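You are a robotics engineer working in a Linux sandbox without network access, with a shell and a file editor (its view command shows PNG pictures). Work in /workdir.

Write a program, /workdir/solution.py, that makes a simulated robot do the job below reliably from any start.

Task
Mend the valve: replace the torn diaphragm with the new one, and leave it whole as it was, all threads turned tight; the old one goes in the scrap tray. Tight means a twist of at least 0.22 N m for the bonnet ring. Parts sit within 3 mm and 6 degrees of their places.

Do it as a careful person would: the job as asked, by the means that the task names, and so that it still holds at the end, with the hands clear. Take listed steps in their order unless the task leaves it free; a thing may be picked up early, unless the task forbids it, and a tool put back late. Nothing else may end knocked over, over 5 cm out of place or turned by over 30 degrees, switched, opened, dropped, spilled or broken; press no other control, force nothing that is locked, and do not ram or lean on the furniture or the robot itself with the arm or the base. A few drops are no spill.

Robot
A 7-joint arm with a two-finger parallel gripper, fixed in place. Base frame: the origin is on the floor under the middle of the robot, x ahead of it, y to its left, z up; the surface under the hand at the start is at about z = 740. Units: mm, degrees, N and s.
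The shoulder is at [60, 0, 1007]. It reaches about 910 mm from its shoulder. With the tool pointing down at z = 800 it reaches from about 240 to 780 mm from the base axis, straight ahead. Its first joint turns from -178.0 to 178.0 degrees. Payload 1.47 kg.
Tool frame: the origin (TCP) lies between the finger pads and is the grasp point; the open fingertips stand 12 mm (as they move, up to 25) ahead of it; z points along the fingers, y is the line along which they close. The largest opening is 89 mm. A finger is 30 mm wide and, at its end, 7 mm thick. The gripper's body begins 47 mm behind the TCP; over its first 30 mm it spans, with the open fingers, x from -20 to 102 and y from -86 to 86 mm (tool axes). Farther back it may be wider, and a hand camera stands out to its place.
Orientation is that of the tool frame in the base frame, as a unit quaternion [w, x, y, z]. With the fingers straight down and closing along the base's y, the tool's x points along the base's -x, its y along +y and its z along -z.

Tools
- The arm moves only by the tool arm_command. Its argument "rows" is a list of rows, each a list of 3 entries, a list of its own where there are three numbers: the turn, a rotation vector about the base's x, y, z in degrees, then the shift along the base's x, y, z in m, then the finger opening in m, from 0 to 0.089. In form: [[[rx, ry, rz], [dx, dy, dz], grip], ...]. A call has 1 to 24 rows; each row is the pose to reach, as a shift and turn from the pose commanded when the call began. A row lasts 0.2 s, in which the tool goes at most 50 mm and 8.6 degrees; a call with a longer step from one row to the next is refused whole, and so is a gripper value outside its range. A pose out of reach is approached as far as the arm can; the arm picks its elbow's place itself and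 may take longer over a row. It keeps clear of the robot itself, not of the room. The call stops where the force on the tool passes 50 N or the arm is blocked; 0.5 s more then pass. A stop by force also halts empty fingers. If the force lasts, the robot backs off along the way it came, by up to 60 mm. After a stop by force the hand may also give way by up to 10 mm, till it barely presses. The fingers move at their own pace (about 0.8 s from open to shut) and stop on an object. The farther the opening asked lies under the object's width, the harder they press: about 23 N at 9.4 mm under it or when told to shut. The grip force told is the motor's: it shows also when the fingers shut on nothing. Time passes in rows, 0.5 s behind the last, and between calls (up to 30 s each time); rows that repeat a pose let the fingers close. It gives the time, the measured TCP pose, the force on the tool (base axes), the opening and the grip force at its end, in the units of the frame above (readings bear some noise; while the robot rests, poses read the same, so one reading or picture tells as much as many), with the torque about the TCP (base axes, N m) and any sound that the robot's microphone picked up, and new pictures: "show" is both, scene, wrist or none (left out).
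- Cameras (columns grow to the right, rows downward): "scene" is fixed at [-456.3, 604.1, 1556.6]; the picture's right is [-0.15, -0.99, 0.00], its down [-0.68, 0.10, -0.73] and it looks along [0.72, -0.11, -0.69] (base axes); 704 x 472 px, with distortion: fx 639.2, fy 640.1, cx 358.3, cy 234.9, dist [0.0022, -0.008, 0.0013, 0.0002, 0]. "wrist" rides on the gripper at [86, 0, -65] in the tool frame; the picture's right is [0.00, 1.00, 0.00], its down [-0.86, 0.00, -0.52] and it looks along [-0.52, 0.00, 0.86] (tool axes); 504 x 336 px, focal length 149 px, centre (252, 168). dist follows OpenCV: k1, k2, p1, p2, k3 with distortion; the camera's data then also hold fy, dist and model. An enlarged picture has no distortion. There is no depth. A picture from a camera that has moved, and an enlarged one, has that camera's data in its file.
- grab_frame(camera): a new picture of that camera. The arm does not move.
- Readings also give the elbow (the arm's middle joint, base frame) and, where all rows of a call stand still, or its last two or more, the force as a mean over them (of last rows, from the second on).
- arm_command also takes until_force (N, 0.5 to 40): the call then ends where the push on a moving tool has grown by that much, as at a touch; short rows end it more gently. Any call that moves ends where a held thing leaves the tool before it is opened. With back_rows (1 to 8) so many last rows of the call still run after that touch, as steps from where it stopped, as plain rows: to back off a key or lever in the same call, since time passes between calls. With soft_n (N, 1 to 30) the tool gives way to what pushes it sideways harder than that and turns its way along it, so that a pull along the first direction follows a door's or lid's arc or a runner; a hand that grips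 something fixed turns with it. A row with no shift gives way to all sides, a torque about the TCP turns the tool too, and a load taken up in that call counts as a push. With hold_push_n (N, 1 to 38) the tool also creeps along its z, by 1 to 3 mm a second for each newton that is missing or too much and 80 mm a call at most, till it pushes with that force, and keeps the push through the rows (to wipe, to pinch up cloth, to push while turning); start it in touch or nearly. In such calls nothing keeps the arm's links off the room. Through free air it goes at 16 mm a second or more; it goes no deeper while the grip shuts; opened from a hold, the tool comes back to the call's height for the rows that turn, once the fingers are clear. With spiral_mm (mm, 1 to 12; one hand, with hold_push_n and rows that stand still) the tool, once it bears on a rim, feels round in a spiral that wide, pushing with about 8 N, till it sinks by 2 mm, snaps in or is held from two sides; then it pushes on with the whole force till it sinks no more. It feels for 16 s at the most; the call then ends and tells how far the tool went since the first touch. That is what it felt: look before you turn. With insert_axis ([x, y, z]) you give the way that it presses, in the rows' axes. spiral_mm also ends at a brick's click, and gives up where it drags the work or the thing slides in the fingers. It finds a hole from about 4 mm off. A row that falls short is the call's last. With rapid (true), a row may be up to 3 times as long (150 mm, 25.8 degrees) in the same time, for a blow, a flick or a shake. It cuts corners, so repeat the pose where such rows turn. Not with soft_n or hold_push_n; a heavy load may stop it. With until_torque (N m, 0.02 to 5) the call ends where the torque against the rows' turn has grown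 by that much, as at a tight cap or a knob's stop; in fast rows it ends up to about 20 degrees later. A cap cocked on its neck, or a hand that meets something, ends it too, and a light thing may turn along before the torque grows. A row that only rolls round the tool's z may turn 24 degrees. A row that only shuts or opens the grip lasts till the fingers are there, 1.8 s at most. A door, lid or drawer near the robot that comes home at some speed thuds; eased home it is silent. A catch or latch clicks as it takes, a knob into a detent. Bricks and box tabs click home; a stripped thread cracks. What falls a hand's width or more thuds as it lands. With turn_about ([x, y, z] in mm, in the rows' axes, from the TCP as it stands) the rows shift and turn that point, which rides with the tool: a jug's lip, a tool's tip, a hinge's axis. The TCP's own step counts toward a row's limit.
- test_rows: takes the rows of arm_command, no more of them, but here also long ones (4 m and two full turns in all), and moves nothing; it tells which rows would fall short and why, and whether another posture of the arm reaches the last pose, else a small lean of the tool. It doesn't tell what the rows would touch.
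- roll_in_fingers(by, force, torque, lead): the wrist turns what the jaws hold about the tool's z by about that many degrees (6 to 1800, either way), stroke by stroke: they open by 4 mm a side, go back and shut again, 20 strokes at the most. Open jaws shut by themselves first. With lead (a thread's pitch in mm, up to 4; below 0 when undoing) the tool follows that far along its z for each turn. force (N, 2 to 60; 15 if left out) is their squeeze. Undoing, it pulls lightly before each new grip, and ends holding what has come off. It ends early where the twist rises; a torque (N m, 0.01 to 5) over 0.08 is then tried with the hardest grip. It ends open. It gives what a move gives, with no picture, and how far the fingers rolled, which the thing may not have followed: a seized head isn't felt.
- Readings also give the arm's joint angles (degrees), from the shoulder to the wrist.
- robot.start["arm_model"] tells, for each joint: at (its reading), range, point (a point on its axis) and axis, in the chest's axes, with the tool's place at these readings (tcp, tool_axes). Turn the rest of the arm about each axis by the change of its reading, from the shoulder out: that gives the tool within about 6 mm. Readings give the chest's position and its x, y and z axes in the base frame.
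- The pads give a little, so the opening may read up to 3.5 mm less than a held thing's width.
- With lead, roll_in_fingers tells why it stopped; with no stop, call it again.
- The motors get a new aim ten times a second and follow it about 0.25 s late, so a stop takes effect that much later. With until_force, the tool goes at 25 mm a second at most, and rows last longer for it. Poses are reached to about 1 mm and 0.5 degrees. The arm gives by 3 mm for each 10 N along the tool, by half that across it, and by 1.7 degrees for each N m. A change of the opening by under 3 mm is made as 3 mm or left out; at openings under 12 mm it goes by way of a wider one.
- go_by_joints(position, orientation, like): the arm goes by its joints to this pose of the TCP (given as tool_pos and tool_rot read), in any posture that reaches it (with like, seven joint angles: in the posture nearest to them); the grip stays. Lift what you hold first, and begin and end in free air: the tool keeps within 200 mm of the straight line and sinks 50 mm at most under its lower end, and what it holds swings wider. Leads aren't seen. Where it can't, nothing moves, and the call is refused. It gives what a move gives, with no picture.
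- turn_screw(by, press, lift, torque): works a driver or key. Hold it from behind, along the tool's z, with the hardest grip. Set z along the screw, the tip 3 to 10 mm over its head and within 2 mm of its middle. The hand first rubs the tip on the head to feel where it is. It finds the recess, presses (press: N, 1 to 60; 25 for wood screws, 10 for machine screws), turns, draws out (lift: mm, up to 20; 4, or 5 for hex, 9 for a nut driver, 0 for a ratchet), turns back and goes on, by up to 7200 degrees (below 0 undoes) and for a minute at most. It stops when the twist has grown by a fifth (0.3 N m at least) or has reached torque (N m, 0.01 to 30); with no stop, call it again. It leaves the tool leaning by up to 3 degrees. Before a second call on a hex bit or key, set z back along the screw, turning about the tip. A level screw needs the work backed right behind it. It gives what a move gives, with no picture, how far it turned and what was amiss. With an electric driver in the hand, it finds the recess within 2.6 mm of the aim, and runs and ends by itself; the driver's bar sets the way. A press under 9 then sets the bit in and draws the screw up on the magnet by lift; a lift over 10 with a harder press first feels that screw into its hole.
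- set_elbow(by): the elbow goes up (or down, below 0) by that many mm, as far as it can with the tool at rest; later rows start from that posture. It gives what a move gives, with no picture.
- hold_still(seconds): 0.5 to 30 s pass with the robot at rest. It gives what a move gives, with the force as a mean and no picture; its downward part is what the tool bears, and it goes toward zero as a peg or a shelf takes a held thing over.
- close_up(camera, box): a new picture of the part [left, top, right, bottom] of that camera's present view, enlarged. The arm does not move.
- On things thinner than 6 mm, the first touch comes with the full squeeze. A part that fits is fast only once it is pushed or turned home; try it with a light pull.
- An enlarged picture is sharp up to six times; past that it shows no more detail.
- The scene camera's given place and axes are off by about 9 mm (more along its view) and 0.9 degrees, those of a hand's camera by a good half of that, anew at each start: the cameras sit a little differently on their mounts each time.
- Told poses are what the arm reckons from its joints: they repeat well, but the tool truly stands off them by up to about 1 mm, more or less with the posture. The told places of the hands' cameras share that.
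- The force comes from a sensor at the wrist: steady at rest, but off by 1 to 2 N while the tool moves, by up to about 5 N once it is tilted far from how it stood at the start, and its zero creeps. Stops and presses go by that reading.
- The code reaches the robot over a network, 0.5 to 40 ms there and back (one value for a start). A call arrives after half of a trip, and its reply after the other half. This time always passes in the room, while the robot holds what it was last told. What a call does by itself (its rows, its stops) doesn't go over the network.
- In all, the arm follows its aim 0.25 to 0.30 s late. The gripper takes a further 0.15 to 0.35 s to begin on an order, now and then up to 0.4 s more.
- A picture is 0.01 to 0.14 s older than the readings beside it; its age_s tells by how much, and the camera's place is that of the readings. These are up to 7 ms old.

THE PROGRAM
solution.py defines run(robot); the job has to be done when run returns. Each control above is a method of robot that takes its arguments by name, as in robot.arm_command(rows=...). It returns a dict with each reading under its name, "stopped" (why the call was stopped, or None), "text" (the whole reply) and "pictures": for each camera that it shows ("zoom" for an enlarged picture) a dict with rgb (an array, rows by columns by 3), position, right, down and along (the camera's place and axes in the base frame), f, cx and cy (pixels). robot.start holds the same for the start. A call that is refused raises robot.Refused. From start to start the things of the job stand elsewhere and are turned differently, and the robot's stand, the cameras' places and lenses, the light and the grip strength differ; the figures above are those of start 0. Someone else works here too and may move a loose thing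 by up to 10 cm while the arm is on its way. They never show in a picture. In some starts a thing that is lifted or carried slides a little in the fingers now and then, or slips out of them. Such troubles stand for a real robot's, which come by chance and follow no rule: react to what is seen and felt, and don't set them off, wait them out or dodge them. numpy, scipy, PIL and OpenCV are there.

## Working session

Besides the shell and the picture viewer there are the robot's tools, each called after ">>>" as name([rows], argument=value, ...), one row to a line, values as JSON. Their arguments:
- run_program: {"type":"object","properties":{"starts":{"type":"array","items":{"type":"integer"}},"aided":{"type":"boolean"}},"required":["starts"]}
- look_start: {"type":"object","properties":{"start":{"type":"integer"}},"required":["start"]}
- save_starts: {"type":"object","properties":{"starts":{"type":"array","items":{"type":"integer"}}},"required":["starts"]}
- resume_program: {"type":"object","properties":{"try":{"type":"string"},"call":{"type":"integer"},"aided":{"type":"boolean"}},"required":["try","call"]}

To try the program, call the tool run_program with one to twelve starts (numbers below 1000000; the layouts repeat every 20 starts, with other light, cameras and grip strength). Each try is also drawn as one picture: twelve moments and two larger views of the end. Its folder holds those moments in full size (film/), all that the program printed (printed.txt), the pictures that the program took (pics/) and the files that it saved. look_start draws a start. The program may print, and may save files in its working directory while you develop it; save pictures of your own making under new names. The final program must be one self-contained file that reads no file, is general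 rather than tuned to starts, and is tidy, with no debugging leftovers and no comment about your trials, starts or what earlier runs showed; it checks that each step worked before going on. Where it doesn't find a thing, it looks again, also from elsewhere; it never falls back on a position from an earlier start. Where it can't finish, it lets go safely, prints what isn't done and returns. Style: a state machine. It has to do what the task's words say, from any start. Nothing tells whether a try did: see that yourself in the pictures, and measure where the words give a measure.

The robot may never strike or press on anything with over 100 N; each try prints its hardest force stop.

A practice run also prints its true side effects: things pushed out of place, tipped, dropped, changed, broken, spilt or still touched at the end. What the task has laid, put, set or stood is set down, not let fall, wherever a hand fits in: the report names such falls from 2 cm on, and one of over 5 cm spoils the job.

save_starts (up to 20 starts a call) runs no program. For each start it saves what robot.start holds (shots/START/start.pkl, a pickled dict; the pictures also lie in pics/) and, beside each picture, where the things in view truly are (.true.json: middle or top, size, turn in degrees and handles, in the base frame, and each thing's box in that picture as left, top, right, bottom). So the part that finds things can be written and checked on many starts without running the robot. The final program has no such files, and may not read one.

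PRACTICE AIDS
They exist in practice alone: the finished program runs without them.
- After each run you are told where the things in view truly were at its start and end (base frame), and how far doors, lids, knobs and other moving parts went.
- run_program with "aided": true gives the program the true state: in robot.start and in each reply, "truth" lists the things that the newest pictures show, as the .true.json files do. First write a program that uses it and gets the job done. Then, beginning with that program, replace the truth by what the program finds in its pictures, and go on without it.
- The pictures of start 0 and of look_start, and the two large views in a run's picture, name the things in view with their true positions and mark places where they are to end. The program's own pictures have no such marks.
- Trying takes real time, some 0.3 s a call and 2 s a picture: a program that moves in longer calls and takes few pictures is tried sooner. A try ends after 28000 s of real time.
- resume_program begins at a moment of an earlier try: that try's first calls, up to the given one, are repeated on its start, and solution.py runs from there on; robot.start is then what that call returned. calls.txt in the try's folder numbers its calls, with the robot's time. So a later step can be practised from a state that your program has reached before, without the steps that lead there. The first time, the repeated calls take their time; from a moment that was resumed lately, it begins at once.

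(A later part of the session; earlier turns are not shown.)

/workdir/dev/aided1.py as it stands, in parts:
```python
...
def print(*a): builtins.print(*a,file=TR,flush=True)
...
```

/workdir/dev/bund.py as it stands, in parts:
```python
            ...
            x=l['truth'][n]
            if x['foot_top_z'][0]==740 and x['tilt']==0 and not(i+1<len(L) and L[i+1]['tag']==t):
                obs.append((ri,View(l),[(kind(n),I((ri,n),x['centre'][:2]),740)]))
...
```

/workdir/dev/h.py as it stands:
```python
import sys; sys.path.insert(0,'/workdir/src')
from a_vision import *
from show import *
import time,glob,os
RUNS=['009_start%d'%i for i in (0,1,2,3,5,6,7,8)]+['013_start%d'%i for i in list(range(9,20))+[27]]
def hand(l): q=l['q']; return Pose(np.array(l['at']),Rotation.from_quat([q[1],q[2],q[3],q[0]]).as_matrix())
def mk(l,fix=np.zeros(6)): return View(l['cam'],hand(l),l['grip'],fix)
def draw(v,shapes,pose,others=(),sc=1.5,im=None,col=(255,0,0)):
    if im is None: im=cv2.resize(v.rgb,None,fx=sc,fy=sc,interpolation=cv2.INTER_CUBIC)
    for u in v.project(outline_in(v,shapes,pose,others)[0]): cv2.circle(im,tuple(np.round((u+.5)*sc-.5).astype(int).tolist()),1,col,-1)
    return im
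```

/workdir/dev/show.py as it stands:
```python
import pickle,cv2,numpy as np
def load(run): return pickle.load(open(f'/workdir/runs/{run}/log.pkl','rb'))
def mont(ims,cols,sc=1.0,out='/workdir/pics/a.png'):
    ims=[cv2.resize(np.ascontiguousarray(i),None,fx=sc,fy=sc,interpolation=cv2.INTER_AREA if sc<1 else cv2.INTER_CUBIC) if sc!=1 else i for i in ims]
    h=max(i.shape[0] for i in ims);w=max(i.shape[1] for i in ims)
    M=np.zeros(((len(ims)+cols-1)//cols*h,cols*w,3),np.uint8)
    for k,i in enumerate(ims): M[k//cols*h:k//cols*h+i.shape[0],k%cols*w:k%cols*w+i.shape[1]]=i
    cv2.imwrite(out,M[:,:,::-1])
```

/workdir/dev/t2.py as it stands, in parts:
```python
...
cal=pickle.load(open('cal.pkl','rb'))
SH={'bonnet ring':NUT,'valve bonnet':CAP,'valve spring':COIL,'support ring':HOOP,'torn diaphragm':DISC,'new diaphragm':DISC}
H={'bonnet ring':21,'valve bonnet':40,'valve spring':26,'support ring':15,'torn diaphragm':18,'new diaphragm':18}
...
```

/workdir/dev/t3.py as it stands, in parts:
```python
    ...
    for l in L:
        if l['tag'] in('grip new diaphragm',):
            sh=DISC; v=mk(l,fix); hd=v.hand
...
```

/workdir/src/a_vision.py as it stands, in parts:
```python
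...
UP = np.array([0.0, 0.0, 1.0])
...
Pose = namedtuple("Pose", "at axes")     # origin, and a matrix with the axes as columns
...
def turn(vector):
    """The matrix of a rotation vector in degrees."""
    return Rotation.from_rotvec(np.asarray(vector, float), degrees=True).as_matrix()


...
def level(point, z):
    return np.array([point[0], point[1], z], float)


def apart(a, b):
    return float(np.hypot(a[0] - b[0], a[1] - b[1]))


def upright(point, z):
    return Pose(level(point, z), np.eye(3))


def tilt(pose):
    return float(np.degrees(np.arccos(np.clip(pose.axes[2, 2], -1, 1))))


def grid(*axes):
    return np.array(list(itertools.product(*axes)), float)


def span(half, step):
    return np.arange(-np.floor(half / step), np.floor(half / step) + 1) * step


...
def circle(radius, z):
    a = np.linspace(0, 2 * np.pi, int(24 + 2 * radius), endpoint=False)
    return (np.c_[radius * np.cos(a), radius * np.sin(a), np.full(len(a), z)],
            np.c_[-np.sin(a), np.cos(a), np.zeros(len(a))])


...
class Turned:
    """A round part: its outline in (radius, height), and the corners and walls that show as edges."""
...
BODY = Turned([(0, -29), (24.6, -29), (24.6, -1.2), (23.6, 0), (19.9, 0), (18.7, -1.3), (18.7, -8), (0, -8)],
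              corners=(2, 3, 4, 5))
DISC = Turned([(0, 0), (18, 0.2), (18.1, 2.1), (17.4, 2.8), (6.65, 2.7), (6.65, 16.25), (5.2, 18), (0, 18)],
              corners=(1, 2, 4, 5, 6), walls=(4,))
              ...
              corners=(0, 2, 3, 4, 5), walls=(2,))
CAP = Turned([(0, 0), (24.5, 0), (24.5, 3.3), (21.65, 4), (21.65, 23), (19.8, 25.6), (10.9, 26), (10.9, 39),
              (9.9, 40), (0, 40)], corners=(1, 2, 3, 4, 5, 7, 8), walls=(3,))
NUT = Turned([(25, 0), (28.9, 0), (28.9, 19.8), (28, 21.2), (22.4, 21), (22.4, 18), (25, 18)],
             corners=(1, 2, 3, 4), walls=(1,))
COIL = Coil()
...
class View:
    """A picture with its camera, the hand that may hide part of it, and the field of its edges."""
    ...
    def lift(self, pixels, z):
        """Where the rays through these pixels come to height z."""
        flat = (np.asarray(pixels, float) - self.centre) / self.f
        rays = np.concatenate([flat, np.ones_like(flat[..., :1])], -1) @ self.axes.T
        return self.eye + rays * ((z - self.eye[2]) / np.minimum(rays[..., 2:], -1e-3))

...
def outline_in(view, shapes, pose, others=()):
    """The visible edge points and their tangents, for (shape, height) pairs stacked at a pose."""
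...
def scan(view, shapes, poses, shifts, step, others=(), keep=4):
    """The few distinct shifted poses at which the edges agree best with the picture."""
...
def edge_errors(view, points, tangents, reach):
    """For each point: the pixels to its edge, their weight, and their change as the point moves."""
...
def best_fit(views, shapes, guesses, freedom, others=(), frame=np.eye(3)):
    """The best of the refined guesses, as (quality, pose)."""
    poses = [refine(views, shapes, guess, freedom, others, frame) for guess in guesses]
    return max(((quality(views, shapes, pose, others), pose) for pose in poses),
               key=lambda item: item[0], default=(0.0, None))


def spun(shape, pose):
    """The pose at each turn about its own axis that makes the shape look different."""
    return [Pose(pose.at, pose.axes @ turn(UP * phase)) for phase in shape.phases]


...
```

View /workdir/pics/a.png

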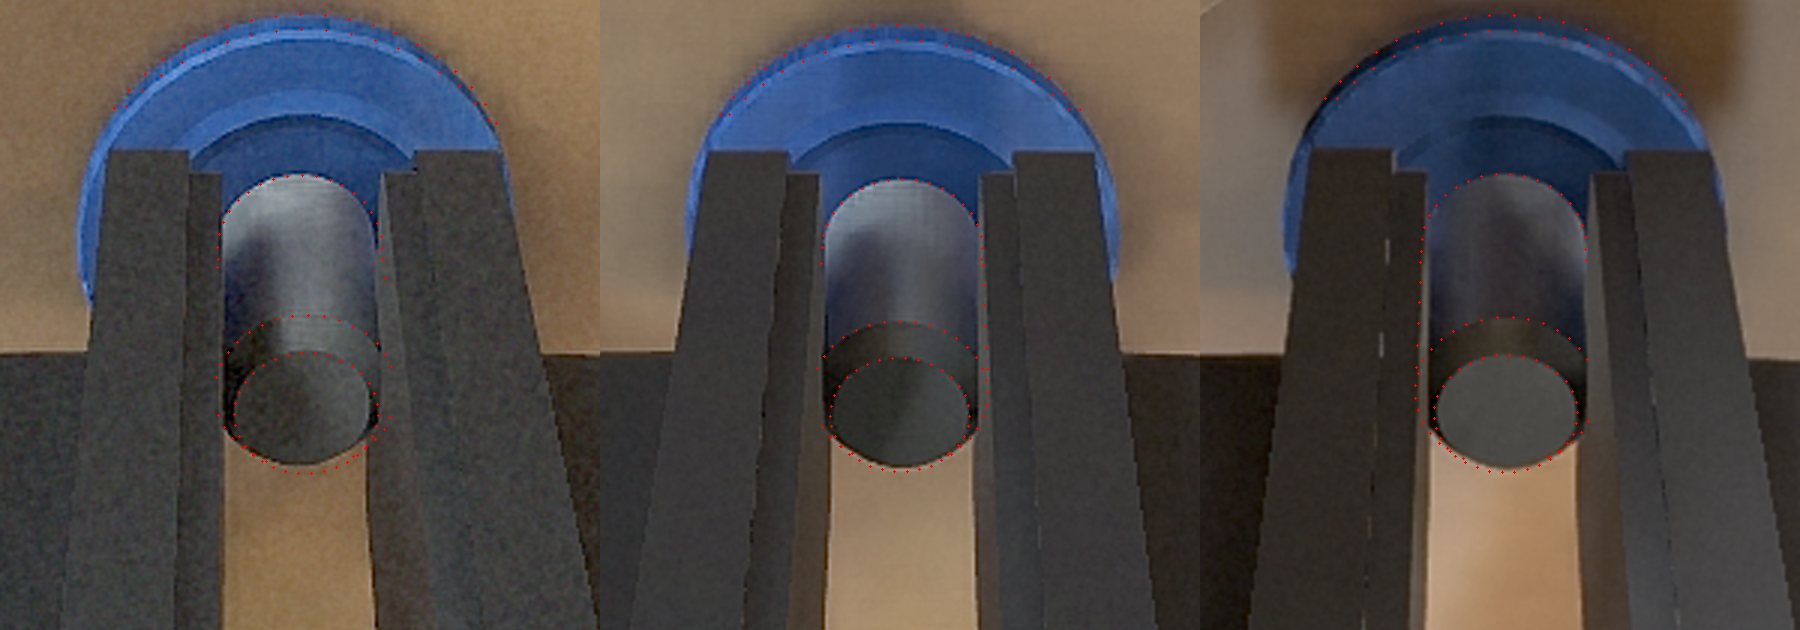

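```bash
cd /workdir/dev; cat > dims.py <<'E'
from h import *
import a_vision as A
cal=pickle.load(open('cal.pkl','rb'))
D={'new diaphragm':([(0, 0), (18, 0.2), (18.1, 2.1), (17.3, 3.0),(13.2,3.0),(11.7,4.0),(10.2,3.0), (6.5, 2.9), (6.5, 16.25), (5.2, 18), (0, 18)],(1,2,3,4,5,6,7,8,9),(7,),804),
'support ring':([(14, 0), (17.1, 0), (18.1, 1.2), (18.1, 14.3), (17.1, 15), (14, 15)],(0,2,3,4,5),(2,),807)}
for n,(o,cs,ws,seat) in D.items():
    o=np.array(o,float); obs=[]; o0=o.copy()
    for r in RUNS:
        L=load(r); fix,V=cal[r]
        for l in L:
            t,_,m=l['tag'].partition(' ')
            if m==n and t in('pre','left','grip') and n in l['truth'] and l['truth'][n]['tilt']==0:
                c=np.array(l['truth'][n]['centre'],float); inv=apart(c,V)<10
                if inv and abs(l['truth'][n]['foot_top_z'][0]-seat)>.6: continue
                v=mk(l,fix); s=.85 if t=='grip' and 'dia' in n else 1
                g=Pose(level(c,seat if inv else 740),v.hand.axes@np.diag([1,s,1])@v.hand.axes.T); oth=[(BODY,upright(V,812))] if inv else []
                sh=Turned(o,cs,ws); q,p=best_fit([v],[(sh,0)],scan(v,[(sh,0)],[g],grid(span(3,.5),span(3,.5),[0]),.5,oth),[3,3,.01,.01,.01,.01],oth)
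                if q>.5: obs.append([v,p,oth,s,t])
    for it,reach in enumerate((.6,.5,.4,.3,.3,.25,.25,.25)):
        sh=Turned(o,cs,ws); N=2*len(o); H=np.eye(N)*20; b=20*(o0-o).ravel(); W={}; keep=[]
        H[2*cs[-1]+1,2*cs[-1]+1]+=1e6; H[2*cs[0]+1,2*cs[0]+1]+=1e6*('dia' not in n)
        for ob in obs:
            v,p,oth,s,t=ob; Hh=np.zeros((N+4,N+4)); bb=np.zeros(N+4); Hh[N+2,N+2]=30; Hh[N+3,N+3]=1e9 if s==1 else 1
            for j in cs:
                sh.circles=circle(*o[j]); w0=sh.walls; sh.walls=[]; P,T=outline_in(v,[(sh,0)],p,oth); sh.walls=w0
                if len(P)<3: continue
                off,w,sl=edge_errors(v,P,T,reach); rad=(P-p.at)*[1,1,0]/o[j,0]; J=np.zeros((len(P),N+4)); y=v.hand.axes[:,1]
                J[:,2*j]=(sl*rad).sum(1); J[:,2*j+1]=sl[:,2]; J[:,N:N+3]=sl; J[:,N+3]=(sl@y)*((P-p.at)@y)/s
                Hh+=J.T@(J*w[:,None]); bb+=J.T@(w*off); W.setdefault(j,[]).append(w.mean())
            Ci=np.linalg.inv(Hh[N:,N:]); B=Hh[:N,N:]; H+=Hh[:N,:N]-B@Ci@B.T; b+=bb[:N]-B@Ci@bb[N:]; keep.append((Ci,B,bb[N:]))
        d=np.linalg.solve(H,b); o+=d.reshape(-1,2)
        for ob,(Ci,B,bb) in zip(obs,keep):
            e=Ci@(bb-B.T@d); v=ob[0]
            if ob[3]!=1: ob[3]+=e[3]
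            ob[1]=Pose(ob[1].at+e[:3]*[1,1,0],v.hand.axes@np.diag([1,ob[3],1])@v.hand.axes.T); ob.append(0); ob[5:]=[]; v.dz=e[2]
    print(n,len(obs),[(o[j].round(2).tolist(),round(float(np.mean(W.get(j,[0]))),2)) for j in cs])
    for t in ('pre','left','grip'): a=[ob[0].dz for ob in obs if ob[4]==t]; print(t,np.mean(a).round(2),np.std(a).round(2))
    print([(round(float(ob[3]),3),ob[0].opening) for ob in obs if ob[3]!=1])
E
python3 dims.py
```

```text
new diaphragm 58 [([17.96, 0.4], 0.62), ([18.11, 2.21], 0.59), ([17.73, 2.87], 0.59), ([13.54, 2.75], 0.28), ([12.02, 3.38], 0.61), ([10.47, 2.71], 0.32), ([6.64, 2.85], 0.79), ([6.62, 16.32], 0.62), ([5.1, 18.0], 0.42)]
pre 0.09 0.08
left -0.05 0.07
grip -0.04 0.04
[(0.842, 10.9), (0.842, 10.8), (0.85, 10.9), (0.833, 10.9), (0.832, 10.8), (0.838, 10.7), (0.846, 10.8), (0.841, 10.9), (0.831, 10.8), (0.854, 10.8), (0.82, 10.8), (0.852, 11.2), (0.838, 10.6), (0.848, 10.8), (0.847, 10.8), (0.847, 10.9), (0.843, 10.7), (0.857, 10.8), (0.83, 10.8)]
support ring 119 [([14.25, 0.0], 0.48), ([18.1, 1.19], 0.7), ([18.11, 14.25], 0.64), ([17.11, 15.4], 0.51), ([13.93, 15.0], 0.7)]
pre 0.01 0.12
left -0.0 0.09
grip -0.05 0.09
[]
```

```bash
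cd /workdir/dev; python3 - <<'E'
s=open('../src/a_vision.py').read()
a=s.index("DISC = Turned"); b=s.index("CAP = Turned")
s=s[:a]+'''DISC = Turned([(0, 0), (18, 0.35), (18.1, 2.2), (17.7, 2.85), (13.5, 2.8), (12, 3.4), (10.5, 2.8), (6.63, 2.85),
               (6.63, 16.3), (5.1, 18), (0, 18)], corners=(1, 2, 3, 5, 7, 8, 9), walls=(7,))
HOOP = Turned([(14.2, 0), (17.1, 0), (18.1, 1.2), (18.1, 14.25), (17.1, 15.3), (13.95, 15)],
              corners=(0, 2, 3, 4, 5), walls=(2,))
'''+s[b:]
open('../src/a_vision.py','w').write(s)
E
cat > t3.py <<'E'
from h import *
cal=pickle.load(open('cal.pkl','rb'))
SH={'bonnet ring':NUT,'valve bonnet':CAP,'valve spring':COIL,'support ring':HOOP,'torn diaphragm':DISC,'new diaphragm':DISC}
SEAT={'bonnet ring':800,'valve bonnet':812,'valve spring':807,'support ring':807,'torn diaphragm':804,'new diaphragm':804}
for r in RUNS:
    L=load(r); fix,V=cal[r]; out=[]; out2=[]
    for l in L:
        t,_,n=l['tag'].partition(' ')
        if t=='grip':
            sh=SH[n]; v=mk(l,fix); hd=v.hand; inv=apart(hd.at,V)<10; z=SEAT[n] if inv else 740; s=.842 if sh is DISC else 1
            o=([(BODY,upright(V,812))]+([(HOOP,upright(V,807))] if sh is COIL else [])+([(CAP,upright(V,812))] if sh is NUT else [])) if inv else []
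            g=Pose(level(hd.at,z),hd.axes@np.diag([1,s,1])@hd.axes.T)
            G=scan(v,[(sh,0)],spun(sh,g),grid(span(3,.5),span(1,.5),span(2,1))@hd.axes.T,.5,o,keep=4)
            q,p=best_fit([v],[(sh,0)],G,[5,1,5,1,8,30 if sh is COIL else .01],o,hd.axes)
            (out if inv else out2).append(f"{p.at[2]-z:5.1f}/{tilt(p):.1f}")
        if t=='empty':
            v=mk(l,fix); g=upright(V,812); q,p=best_fit([v],[(BODY,0)],scan(v,[(BODY,0)],[g],grid(span(2,.5),span(2,.5),[0]),.5),[2,2,.01,.01,.01,.01]); out.append(f"body{((p.at-V)@v.hand.axes)[:2].round(1)}q{q:.2f}")
    print(r[9:],' '.join(out),'|',' '.join(out2))
E
python3 t3.py
```

```text
0   0.6/0.3   0.3/0.4   0.9/0.7  -0.2/0.3   0.1/0.8 body[-0.1 -0.2]q0.62 body[0.1 0. ]q0.69 |  -0.4/0.6   0.0/0.2   0.4/0.2   0.3/0.5  -0.2/0.3
1   0.8/0.2  -0.1/0.2  -0.1/0.4   0.1/0.6   0.1/0.2 body[-0.  0.]q0.68 body[0.2 0. ]q0.74 |  -0.1/0.6   0.1/0.3   1.0/0.5   0.1/0.3  -0.2/0.0
2  -0.0/0.5  -0.2/0.1  -0.4/1.1  -0.5/0.3  -0.9/0.7 body[ 0.2 -0.1]q0.69 body[ 0.1 -0.2]q0.69 |  -0.5/1.2  -0.4/0.1   0.6/0.2  -0.1/0.2  -0.6/0.2
3  -0.7/0.8  -0.6/0.3  -1.1/1.0  -0.6/0.1  -0.6/0.7 body[ 0.7 -0.1]q0.63 body[0.4 0.2]q0.64 |  -1.2/1.1  -0.7/0.1  -0.7/0.1  -0.4/0.2  -0.8/0.4
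5   1.1/0.2   0.4/0.2  -0.9/0.6  -0.3/0.3  -0.3/0.9 body[-0.9 -0.2]q0.66 body[-1.1 -0.4]q0.68 |  -0.4/0.9   0.4/0.1  -0.2/0.3   0.2/0.4  -0.1/0.4
6  -0.2/0.4   0.4/0.5   0.6/0.5   0.1/0.5   0.0/0.1 body[-0.2 -0.1]q0.60 body[0.  0.1]q0.69 |  -0.1/0.1  -0.0/0.5   0.7/0.3   0.6/0.7  -0.1/0.1
7   0.7/0.1  -0.5/0.2   0.6/1.0  -0.3/0.3   0.5/0.3 body[-0.  0.]q0.61 body[-0.2  0.2]q0.72 |  -0.5/1.0   0.1/0.0   0.3/0.3
8  -0.6/0.4  -0.2/0.5   1.0/0.1  -0.3/0.2  -0.1/0.4 body[-0. -0.]q0.55 body[-0.1  0.1]q0.61 |  -0.4/0.6  -0.1/0.2   0.7/0.2  -0.6/0.1  -0.3/0.1
9   0.4/0.4  -0.0/0.4  -0.1/0.6  -0.2/0.4   0.6/0.2 body[-0.2 -0. ]q0.55 body[-0.2  0.1]q0.64 |  -0.3/0.6  -2.5/0.6   0.2/0.3   0.3/0.1  -0.2/0.3   0.3/0.6
10   0.2/0.4  -0.1/0.6   0.9/0.5  -0.1/0.7   0.1/0.4 body[-0.5  0.1]q0.70 body[0.3 0.2]q0.75 |  -0.5/0.8  -0.3/0.4   0.7/0.4   0.1/0.6  -0.2/0.1
11   1.1/0.3  -0.1/0.4   0.4/0.3  -0.8/0.6  -0.9/0.2 body[ 0.5 -0.5]q0.56 body[ 0.6 -0.2]q0.65 |  -0.9/0.6  -0.8/0.5  -0.0/0.4  -0.9/0.3  -0.5/0.1
12   0.7/0.4  -0.2/0.4   0.1/0.1  -0.3/0.6   0.2/0.2 body[-0.3  0.2]q0.61 body[ 0.2 -0.2]q0.69 |   0.3/0.2   0.1/0.4   0.6/0.6  -0.1/0.3  -0.5/0.1
13  -0.4/0.3   0.3/0.7   0.3/0.3  -0.2/0.4  -0.1/0.6 body[-0.4 -0.2]q0.61 body[-0.2  0.1]q0.63 |  -0.2/0.0  -0.3/0.3  -0.1/0.3   0.2/0.5   0.1/0.3
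14  -0.5/0.2  -0.2/0.4  -1.0/0.4  -0.1/0.4  -0.2/0.6 body[-0.3 -0.3]q0.57 body[-0.3 -0.3]q0.62 |  -0.0/0.5  -0.0/0.4   0.7/0.5   0.5/0.6  -0.2/0.1
15   0.3/0.3   0.0/0.3   1.0/0.4   0.2/0.6  -0.1/0.3 body[-0.1 -0. ]q0.63 body[-0.1 -0.2]q0.69 |  -0.4/0.6  -0.1/0.1  -0.4/0.2   0.2/0.3  -0.5/0.2
16   0.6/0.2   0.0/0.5   1.3/0.5  -0.1/0.5  -0.2/0.2 body[-0.  -0.1]q0.72 body[-0.3  0.1]q0.75 |   0.1/0.3   0.2/0.4   0.4/0.3   0.1/0.3  -0.1/0.2
17   1.0/0.1  -0.0/0.3   0.6/0.2  -0.3/0.4  -0.4/0.4 body[ 0.1 -0.1]q0.67 body[-0.1  0. ]q0.71 |  -0.5/0.3  -0.2/0.3   0.8/0.3   0.2/0.2  -0.0/0.2
18  -0.4/0.3   0.2/0.4   0.5/0.2  -0.2/0.4   0.1/0.2 body[-0.2 -0.2]q0.70 body[-0.5 -0.1]q0.71 |   0.3/0.1   0.2/0.3   0.6/0.3   0.6/0.5   0.2/0.3
19   0.5/0.4  -0.1/0.3   1.2/0.8  -0.3/0.2   0.5/0.5 body[0.1 0. ]q0.67 body[-0.   0.1]q0.69 |  -0.6/0.8  -0.0/0.1   0.8/0.1
27   0.6/0.1  -0.1/0.6   0.2/0.4  -0.1/0.2  -0.5/0.7 body[0.5 0.1]q0.51 body[-0.3 -0.1]q0.54 |  -0.4/0.7  -0.2/0.2   0.0/0.3  -0.6/0.2  -0.4/0.2
```

```bash
cd /workdir/dev; cat > t3.py <<'E'
from h import *
cal=pickle.load(open('cal.pkl','rb'))
SH={'bonnet ring':NUT,'valve bonnet':CAP,'valve spring':COIL,'support ring':HOOP,'torn diaphragm':DISC,'new diaphragm':DISC}
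for r in RUNS[::2]+['009_start3','013_start12']:
    L=load(r); fix,V=cal[r]; out=[]
    for l in L[14:]:
        t,_,n=l['tag'].partition(' ')
        if apart(l['at'],V)>10 or t in('over','grip','lost','end') or 'bonnet ring'==n or (n=='valve bonnet' and t!='held'): continue
        v=mk(l,fix); g=upright(V,812); o=[]
        if n in l['truth']: x=l['truth'][n]; o=[(SH[n],upright(x['centre'],x['foot_top_z'][0]))]
        if n in('valve spring','valve bonnet'): o.append((HOOP,upright(V,807)))
        q,p=best_fit([v],[(BODY,0)],scan(v,[(BODY,0)],[g],grid(span(1.6,.4),span(1.6,.4),[0]),.4,o),[2,2,.01,.01,.01,.01],o); e=(p.at-V)@v.hand.axes
        out.append(f"{t[0]}{n[6:8]}({e[0]:.1f},{e[1]:.1f},{q*10:.0f})")
    print(r[9:],' '.join(out))
E
python3 t3.py; grep -A3 -B3 "down bonnet ring" ../runs/013_start12/trace.txt | cut -c1-330; tail -8 ../runs/013_start12/calls.txt | cut -c1-300
```

```text
0 psp(0.1,-0.1,5) pt (-0.3,-0.1,6) pia(0.1,-0.2,6) e(-0.1,-0.2,6) e(0.1,0.0,7) hap(0.1,0.2,6) lap(-0.3,0.1,6) ht (0.1,0.2,6) lt (-0.1,0.1,6) hsp(-0.0,-0.1,6) lsp(-0.1,0.1,6) hbo(0.3,0.1,4)
2 psp(0.3,-0.3,6) pt (0.1,-0.2,6) pia(0.2,0.1,6) e(0.2,-0.1,7) e(0.1,-0.1,7) hap(0.1,0.1,6) lap(0.4,0.1,7) ht (0.0,0.0,6) lt (0.3,0.1,5) hsp(-0.0,0.1,5) lsp(0.0,0.0,5) hbo(0.0,-0.2,5)
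5 psp(-1.0,-0.2,6) pt (-0.5,0.1,6) pia(-0.6,-0.1,6) e(-0.9,-0.1,7) e(-1.1,-0.4,7) hap(-0.7,-0.0,6) lap(-0.3,-0.2,7) ht (-0.6,-0.0,5) lt (-0.3,0.2,6) hsp(-0.5,-0.2,5) lsp(-0.0,-0.1,6) hbo(-1.4,-0.2,4)
7 psp(0.0,-0.0,5) pt (-0.1,-0.1,5) pia(-0.1,0.0,6) e(-0.0,0.0,6) e(-0.2,0.2,7) hap(-0.0,0.0,5) lap(0.2,-0.1,6) ht (0.1,0.2,5) lt (0.1,0.1,5)
9 psp(0.2,-0.2,5) pt (-0.0,0.1,5) pia(-0.0,-0.1,5) e(-0.2,-0.0,6) e(-0.2,0.1,6) hap(-0.0,-0.1,5) lap(-0.1,-0.2,5) ht (0.2,0.0,5) lt (0.2,-0.2,5) hsp(-0.1,0.0,5) lsp(0.0,0.1,5) hbo(-0.0,-0.0,4)
11 psp(0.1,-0.1,5) pt (0.3,-0.3,5) pia(0.5,-0.3,6) e(0.5,-0.5,6) e(0.6,-0.2,7) hap(0.5,-0.4,5) lap(0.7,-0.6,6) ht (0.4,-0.2,5) lt (0.4,-0.2,4) hsp(0.4,-0.4,4) lsp(0.4,-0.3,5) hbo(0.5,-0.2,3)
13 psp(0.1,0.0,5) pt (-0.1,0.1,5) pia(0.0,-0.1,6) e(-0.4,-0.2,6) e(-0.2,0.1,6) hap(0.2,-0.1,6) lap(0.2,0.0,6) ht (0.2,-0.2,5) lt (0.1,0.1,6) hsp(-0.1,-0.1,5) lsp(0.3,-0.0,6) hbo(0.2,0.0,5)
15 psp(0.1,-0.2,6) pt (-0.2,0.0,5) pia(-0.1,-0.1,6) e(-0.1,-0.1,6) e(-0.1,-0.3,7) hap(-0.2,-0.1,5) lap(0.0,-0.0,7) ht (0.0,-0.1,5) lt (-0.2,-0.2,5) hsp(-0.2,-0.2,4) lsp(-0.2,-0.1,5) hbo(-0.9,-0.1,5)
17 psp(0.1,0.1,6) pt (0.2,-0.2,6) pia(0.1,-0.1,7) e(0.2,-0.1,7) e(-0.1,0.0,7) hap(0.4,0.1,6) lap(0.3,0.0,7) ht (0.1,-0.1,6) lt (0.5,-0.1,6) hsp(0.4,-0.1,5) lsp(0.3,-0.1,6) hbo(-0.1,0.3,4)
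19 psp(0.0,0.0,6) pt (0.0,-0.0,6) pia(-0.1,0.3,6) e(0.1,0.0,7) e(-0.0,0.1,7) hap(0.2,0.1,6) lap(0.2,-0.1,7) ht (0.2,-0.3,5) lt (0.2,0.0,6)
3 psp(0.6,0.0,6) pt (0.2,-0.1,6) pia(0.5,0.2,6) e(0.7,-0.1,6) e(0.4,0.2,6) hap(0.3,0.0,6) lap(0.6,-0.0,6) ht (0.2,-0.3,5) lt (0.3,-0.1,5) hsp(-0.2,-0.1,5) lsp(0.4,0.2,5) hbo(-1.2,-0.2,5)
12 psp(0.3,0.2,5) pt (0.2,-0.2,6) pia(-0.1,0.2,6) e(-0.3,0.2,6) e(0.2,-0.2,7) hap(0.1,-0.1,5) lap(0.3,-0.0,7) ht (0.2,0.2,5) lt (0.1,0.2,6) hsp(-0.3,0.4,4) lsp(0.2,0.2,6) hbo(-0.7,0.2,1)
114 over bonnet ring [117.0, 470.0, 870.0] tilt 0 yaw -145.0 rel [-0.1 -0.4 15.1] seen True g 57.7 at [116.6, 469.9, 885.1] F [-0.4, -0.1, -0.5] stop  []
116 hover bonnet ring [117.0, 470.0, 759.0] tilt 0 yaw -145.0 rel [-0.2 -1.  15.5] seen True g 57.7 at [116.0, 469.9, 774.5] F [-0.3, 0.0, -0.1] stop  []
   settle [[0.5, -0.1, 0.4], [-0.2, -0.2, -0.6]]
120 down bonnet ring [117.0, 470.0, 751.0] tilt 0 yaw -145.0 rel [-0.2 -0.2 14.9] seen True g 57.7 at [116.8, 469.8, 765.9] F [-0.4, 0.0, 0.5] stop stopped in row 6: the force on the tool changed by as much a []
122 left bonnet ring [117.0, 470.0, 751.0] tilt 0 yaw -145.0 rel [-0.2 -0.3 59.3] seen True g 75.9 at [116.8, 469.7, 810.3] F [-0.3, -0.3, -0.4] stop  []
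127 pre valve bonnet [184.0, 537.0, 832.0] tilt 0 yaw -45.0 rel [-0.1  0.5 64.6] seen True g 61.9 at [184.2, 536.5, 896.6] F [0.2, -0.1, 0.1] stop  []
   settle [[0.1, -0.1, 0.4]]
--
306 over bonnet ring [185.0, 537.0, 870.0] tilt 0 yaw -145.0 rel [-0.8 -0.4 15. ] seen True g 57.7 at [184.2, 537.4, 885.0] F [0.1, 0.0, -0.3] stop  []
307 hover bonnet ring [185.0, 537.0, 865.0] tilt 0 yaw -145.0 rel [-0.5 -0.2 14.7] seen True g 57.7 at [184.5, 537.2, 879.7] F [0.2, -0.1, -0.2] stop  []
   settle [[-0.4, -0.3, -0.3], [0.8, -0.2, 0.6]]
314 down bonnet ring [184.0, 537.0, 820.0] tilt 0 yaw -157.0 rel [ 4.2 -0.1 17.9] seen True g 57.7 at [188.0, 537.6, 837.9] F [3.8, 3.8, 1.2] stop stopped in row 22: the force on the tool passed its limit at []
896.0 7
376 tight bonnet ring [184.0, 537.0, 810.0] tilt 0 yaw 22.0 rel [-0.6  0.7 19.5] seen True g 72.0 at [183.9, 538.0, 829.5] F [0.1, 0.2, -0.3] stop the twist at the wrist rose to the torque asked for []
234 306.6 s close_up
235 307.4 s arm_command
236 308.1 s arm_command
237 308.8 s arm_command
238 313.7 s arm_command
239 375.6 s roll_in_fingers
240 376.7 s arm_command
241 376.7 s close_up
```

```bash
cd /workdir/src; cat > b_colour.py <<'E'


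# ---------------------------------------------------------------- finding things by colour

Patch = namedtuple("Patch", "at area points")


def colour_patches(view, colour, z):
    """The patches of a colour, laid onto the level plane at height z (area in square millimetres)."""
    light = cv2.GaussianBlur(view.rgb.astype(np.float32), (0, 0), 0.8)
    red, green, blue = np.moveaxis(np.log(light + 6), 2, 0)
    mask = {"green": (green - red > 0.25) & (green - blue > 0.12),
            "blue": (blue - red > 0.4) & (blue - green > 0.2),
            "red": (red - green > 0.6) & (red - 2 * green + blue > 0.5)}[colour]
    mask = cv2.morphologyEx(mask.astype(np.uint8), cv2.MORPH_CLOSE, np.ones((3, 3), np.uint8))
    count, labels, stats, _ = cv2.connectedComponentsWithStats(mask)
    patches = []
    for label in range(1, count):
        if stats[label, cv2.CC_STAT_AREA] >= 10:
            points = view.lift(np.argwhere(labels == label)[:, ::-1], z)
            hull = cv2.convexHull(points[:, :2].astype(np.float32))[:, 0]
            patches.append(Patch(level((hull.min(0) + hull.max(0)) / 2, z), cv2.contourArea(hull), hull))
    return patches
E
cd ../dev; cat > mk.sh <<'E'
cd /workdir/src; cat [a-z]_*.py > /workdir/dev/sol.py
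E
sh mk.sh; sed -i 's/^from a_vision import \*/from sol import */' h.py
cat > t3.py <<'E'
from h import *
import json
for i in range(20):
    s=pickle.load(open(f'/workdir/shots/{i}/start.pkl','rb'))
    T=[json.load(open(f)) for f in glob.glob(f'/workdir/shots/{i}/pics/*scene*.true.json')][0]
    T={t['name']:t for t in (T if isinstance(T,list) else T['things']) if 'centre' in t}
    V=T['bonnet ring']['centre']; v=View(s['pictures']['scene']); print(i,np.round(s['pictures']['scene']['dist'],3),s['pictures']['wrist'].get('dist'),round(s['pictures']['wrist']['f']),end=' ')
    for cam in ('scene','wrist'):
        v=View(s['pictures'][cam])
        print(cam,[(int(apart(p.at,V)),int(p.area)) for p in colour_patches(v,'green',812) if 250<np.hypot(*p.at[:2])<800 and p.area>300],end=' ')
    print()
E
python3 t3.py
cat > t4.py <<'E'
from h import *
cal=pickle.load(open('cal.pkl','rb'))
for r in RUNS:
    L=load(r); fix,V=cal[r]; T={}
    for l in L[:12][::-1]: T.update(l['truth'])
    ph=T['bonnet ring']['yaw']+90; A=turn(UP*ph); print(r[4:],end=' ')
    for l in L[1:2]:
        v=mk(l,fix)
        for col,z,n in (('blue',743,'new diaphragm'),('red',756,'scrap tray')):
            c=T[n]['centre']
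            print(col,[(int(apart(p.at,c)),int(p.area))+((np.round(cv2.minAreaRect(p.points)[1]).tolist(),) if col=='red' else ()) for p in colour_patches(v,col,z) if p.area>(150 if col=='blue' else 1500) and -260<((p.at-V)@A)[0]<150 and apart(p.at,V)<500],end=' ')
    print()
E
python3 t4.py
```

```text
0 [ 0.002 -0.008  0.001  0.     0.   ] None 149 scene [(9, 3317)] wrist [(6, 3027)] 
1 [ 0.002 -0.008  0.001  0.     0.   ] None 149 scene [(15, 3394), (289, 1282)] wrist [(302, 1777), (13, 2758)] 
2 [ 0.002 -0.008  0.001  0.     0.   ] None 149 scene [(34, 4008)] wrist [(6, 2155)] 
3 [ 0.002 -0.008  0.001  0.     0.   ] None 149 scene [(11, 3259)] wrist [(11, 2832)] 
4 [ 0.002 -0.008  0.001  0.     0.   ] None 149 scene [(37, 3226), (305, 410), (320, 1426)] wrist [(7, 2520), (307, 1298)] 
5 [ 0.002 -0.008  0.001  0.     0.   ] None 149 scene [(227, 1447), (57, 3121)] wrist [(21, 2525)] 
6 [ 0.002 -0.008  0.001  0.     0.   ] None 149 scene [(15, 3037)] wrist [(16, 2379)] 
7 [ 0.002 -0.008  0.001  0.     0.   ] None 149 scene [(18, 3107)] wrist [] 
8 [ 0.002 -0.008  0.001  0.     0.   ] None 149 scene [(9, 2895)] wrist [(0, 3070)] 
9 [ 0.002 -0.008  0.001  0.     0.   ] None 149 scene [(15, 3510)] wrist [(11, 2745)] 
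10 [ 0.002 -0.008  0.001  0.     0.   ] None 149 scene [(25, 3548)] wrist [(12, 2375)] 
11 [ 0.002 -0.008  0.001  0.     0.   ] None 149 scene [(10, 3310)] wrist [(2, 2134)] 
12 [ 0.002 -0.008  0.001  0.     0.   ] None 149 scene [(51, 2874)] wrist [(8, 2191)] 
13 [ 0.002 -0.008  0.001  0.     0.   ] None 149 scene [(23, 1746), (303, 1119)] wrist [(1, 2963), (302, 1531)] 
14 [ 0.002 -0.008  0.001  0.     0.   ] None 149 scene [(11, 3460)] wrist [(9, 2297)] 
15 [ 0.002 -0.008  0.001  0.     0.   ] None 149 scene [(9, 2879)] wrist [(6, 2198)] 
16 [ 0.002 -0.008  0.001  0.     0.   ] None 149 scene [(23, 3834)] wrist [(7, 3140)] 
17 [ 0.002 -0.008  0.001  0.     0.   ] None 149 scene [(12, 3530)] wrist [(10, 2343)] 
18 [ 0.002 -0.008  0.001  0.     0.   ] None 149 scene [(31, 3859)] wrist [(5, 3317)] 
19 [ 0.002 -0.008  0.001  0.     0.   ] None 149 scene [(23, 2761)] wrist [(16, 2402)] 
start0 blue [(3, 819)] red [(2, 13881, [102.0, 142.0])] 
start1 blue [(1, 891)] red [(2, 13215, [98.0, 139.0])] 
start2 blue [(0, 939)] red [(4, 13166, [138.0, 100.0])] 
start3 blue [(1, 943)] red [(2, 13051, [104.0, 131.0])] 
start5 blue [(1, 931)] red [(2, 13617, [100.0, 141.0])] 
start6 blue [(1, 959)] red [(2, 13883, [142.0, 101.0])] 
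start7 blue [(1, 893)] red [(3, 13677, [101.0, 141.0])] 
start8 blue [(12, 168)] red [(3, 13926, [103.0, 141.0])] 
start9 blue [(1, 926)] red [(0, 13902, [102.0, 141.0])] 
start10 blue [(0, 850)] red [(3, 13396, [139.0, 101.0])] 
start11 blue [(1, 898)] red [(1, 13913, [101.0, 142.0])] 
start12 blue [(0, 965)] red [(2, 13534, [100.0, 140.0])] 
start13 blue [(0, 969)] red [(3, 13599, [140.0, 100.0])] 
start14 blue [(1, 939)] red [(2, 14065, [141.0, 103.0])] 
start15 blue [(0, 893)] red [(2, 13677, [101.0, 140.0])] 
start16 blue [(0, 930)] red [(1, 13641, [100.0, 141.0])] 
start17 blue [(1, 856)] red [(1, 13882, [102.0, 140.0])] 
start18 blue [(2, 703)] red [(2, 13913, [141.0, 102.0])] 
start19 blue [(1, 832)] red [(0, 13688, [102.0, 141.0])] 
start27 blue [(0, 897)] red [(2, 13384, [99.0, 140.0])] 
```

```bash
cd /workdir; df -h . | tail -1; du -sh runs; ls runs/013_start12 runs/013_start12/pics | head -30; cat runs/013_start12/pics/$(ls runs/013_start12/pics | grep json | grep -v true | sed -n 5p) | head -c 700; python3 -c "
import scipy,cv2,numpy,sys; print(scipy.__version__,cv2.__version__,numpy.__version__,sys.version)"; for r in runs/013*; do grep -h -E "^[0-9]+ (hover|down) bonnet ring" $r/trace.txt | tail -2 | sed -E 's/.*\] tilt ([0-9]+) yaw ([-0-9.]+) rel (\[[^]]*\]).* at (\[[^]]*\]) F (\[[^]]*\]) stop (.{0,22}).*/\1 \2 \4 \5 \6/' | tr '\n' '|'; echo; done
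```

```text
/dev/vda        252G  2.5G   79G   3% /
1.1G	runs
runs/013_start12:
calls.txt
film
film.png
log.pkl
pics
printed.txt
solution.py
trace.txt

runs/013_start12/pics:
000_scene.json
000_scene.png
000_wrist.json
000_wrist.png
003_zoom.json
003_zoom.png
005_zoom.json
005_zoom.png
006_zoom.json
006_zoom.png
007_zoom.json
007_zoom.png
009_zoom.json
009_zoom.png
012_zoom.json
012_zoom.png
014_zoom.json
014_zoom.png
017_zoom.json
{"position": [127.8, 501.0, 1066.0], "right": [-0.573, 0.8195, 0.0036], "down": [0.7032, 0.4894, 0.5159], "along": [0.4209, 0.2981, -0.8567], "f": 280.5, "cx": 167.1, "cy": 317.1, "age_s": 0.074}1.16.1 4.12.0 2.3.5 3.13.15 (main, Aug  5 2026, 12:25:43) [GCC 15.3.0]
0 179.0 [460.2, 299.5, 880.2] [0.2, -0.5, 0.0]  []|0 178.0 [460.7, 299.5, 836.4] [-0.1, -0.6, 0.3] stopped in row 22: the|
0 -146.0 [254.4, 466.6, 880.0] [-0.3, 0.0, -0.4]  []|0 -145.0 [255.0, 466.9, 835.5] [-0.2, 0.2, 0.7] stopped in row 22: the|
0 -145.0 [184.5, 537.2, 879.7] [0.2, -0.1, -0.2]  []|0 -157.0 [188.0, 537.6, 837.9] [3.8, 3.8, 1.2] stopped in row 22: the|
0 129.0 [460.2, 199.4, 880.0] [-0.2, 0.1, 0.0]  []|0 129.0 [459.9, 200.2, 835.7] [-0.2, 0.1, 0.3] stopped in row 22: the|
0 170.0 [559.6, 349.7, 880.6] [-0.3, 0.3, 0.1]  []|0 174.0 [559.8, 349.9, 835.4] [-0.2, 0.2, 0.5] stopped in row 22: the|
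0 -145.0 [149.0, 573.2, 880.2] [-0.2, -0.2, -0.7]  []|0 -144.0 [148.6, 573.2, 836.2] [-0.4, -0.3, 0.2] stopped in row 22: the|
0 -155.0 [290.5, 502.0, 879.9] [-0.1, 0.4, -0.2]  []|0 -155.0 [290.2, 502.1, 835.6] [0.2, 0.4, 0.5] stopped in row 22: the|
0 -156.0 [254.8, 536.8, 880.0] [0.4, -0.7, -0.2]  []|0 -156.0 [254.8, 537.3, 836.0] [0.4, -0.3, 0.4] stopped in row 22: the|
0 179.0 [460.0, 249.8, 880.2] [-0.3, 0.1, 0.2]  []|0 177.0 [459.9, 249.8, 835.9] [-0.3, -0.3, 0.8] stopped in row 22: the|
1 -155.0 [187.4, 470.2, 774.3] [0.0, 0.3, -0.5]  []|1 -155.0 [188.1, 469.7, 764.9] [-0.1, 0.5, 0.1] stopped in row 5: the |
0 -145.0 [113.3, 607.6, 879.9] [0.0, -0.4, 0.0]  []|0 -145.0 [114.3, 608.1, 834.9] [0.2, 0.1, 0.2] stopped in row 22: the|
0 -166.0 [325.1, 536.8, 880.0] [0.3, -0.2, -0.4]  []|0 -166.0 [325.5, 537.4, 836.3] [0.3, 0.1, 0.4] stopped in row 22: the|
```

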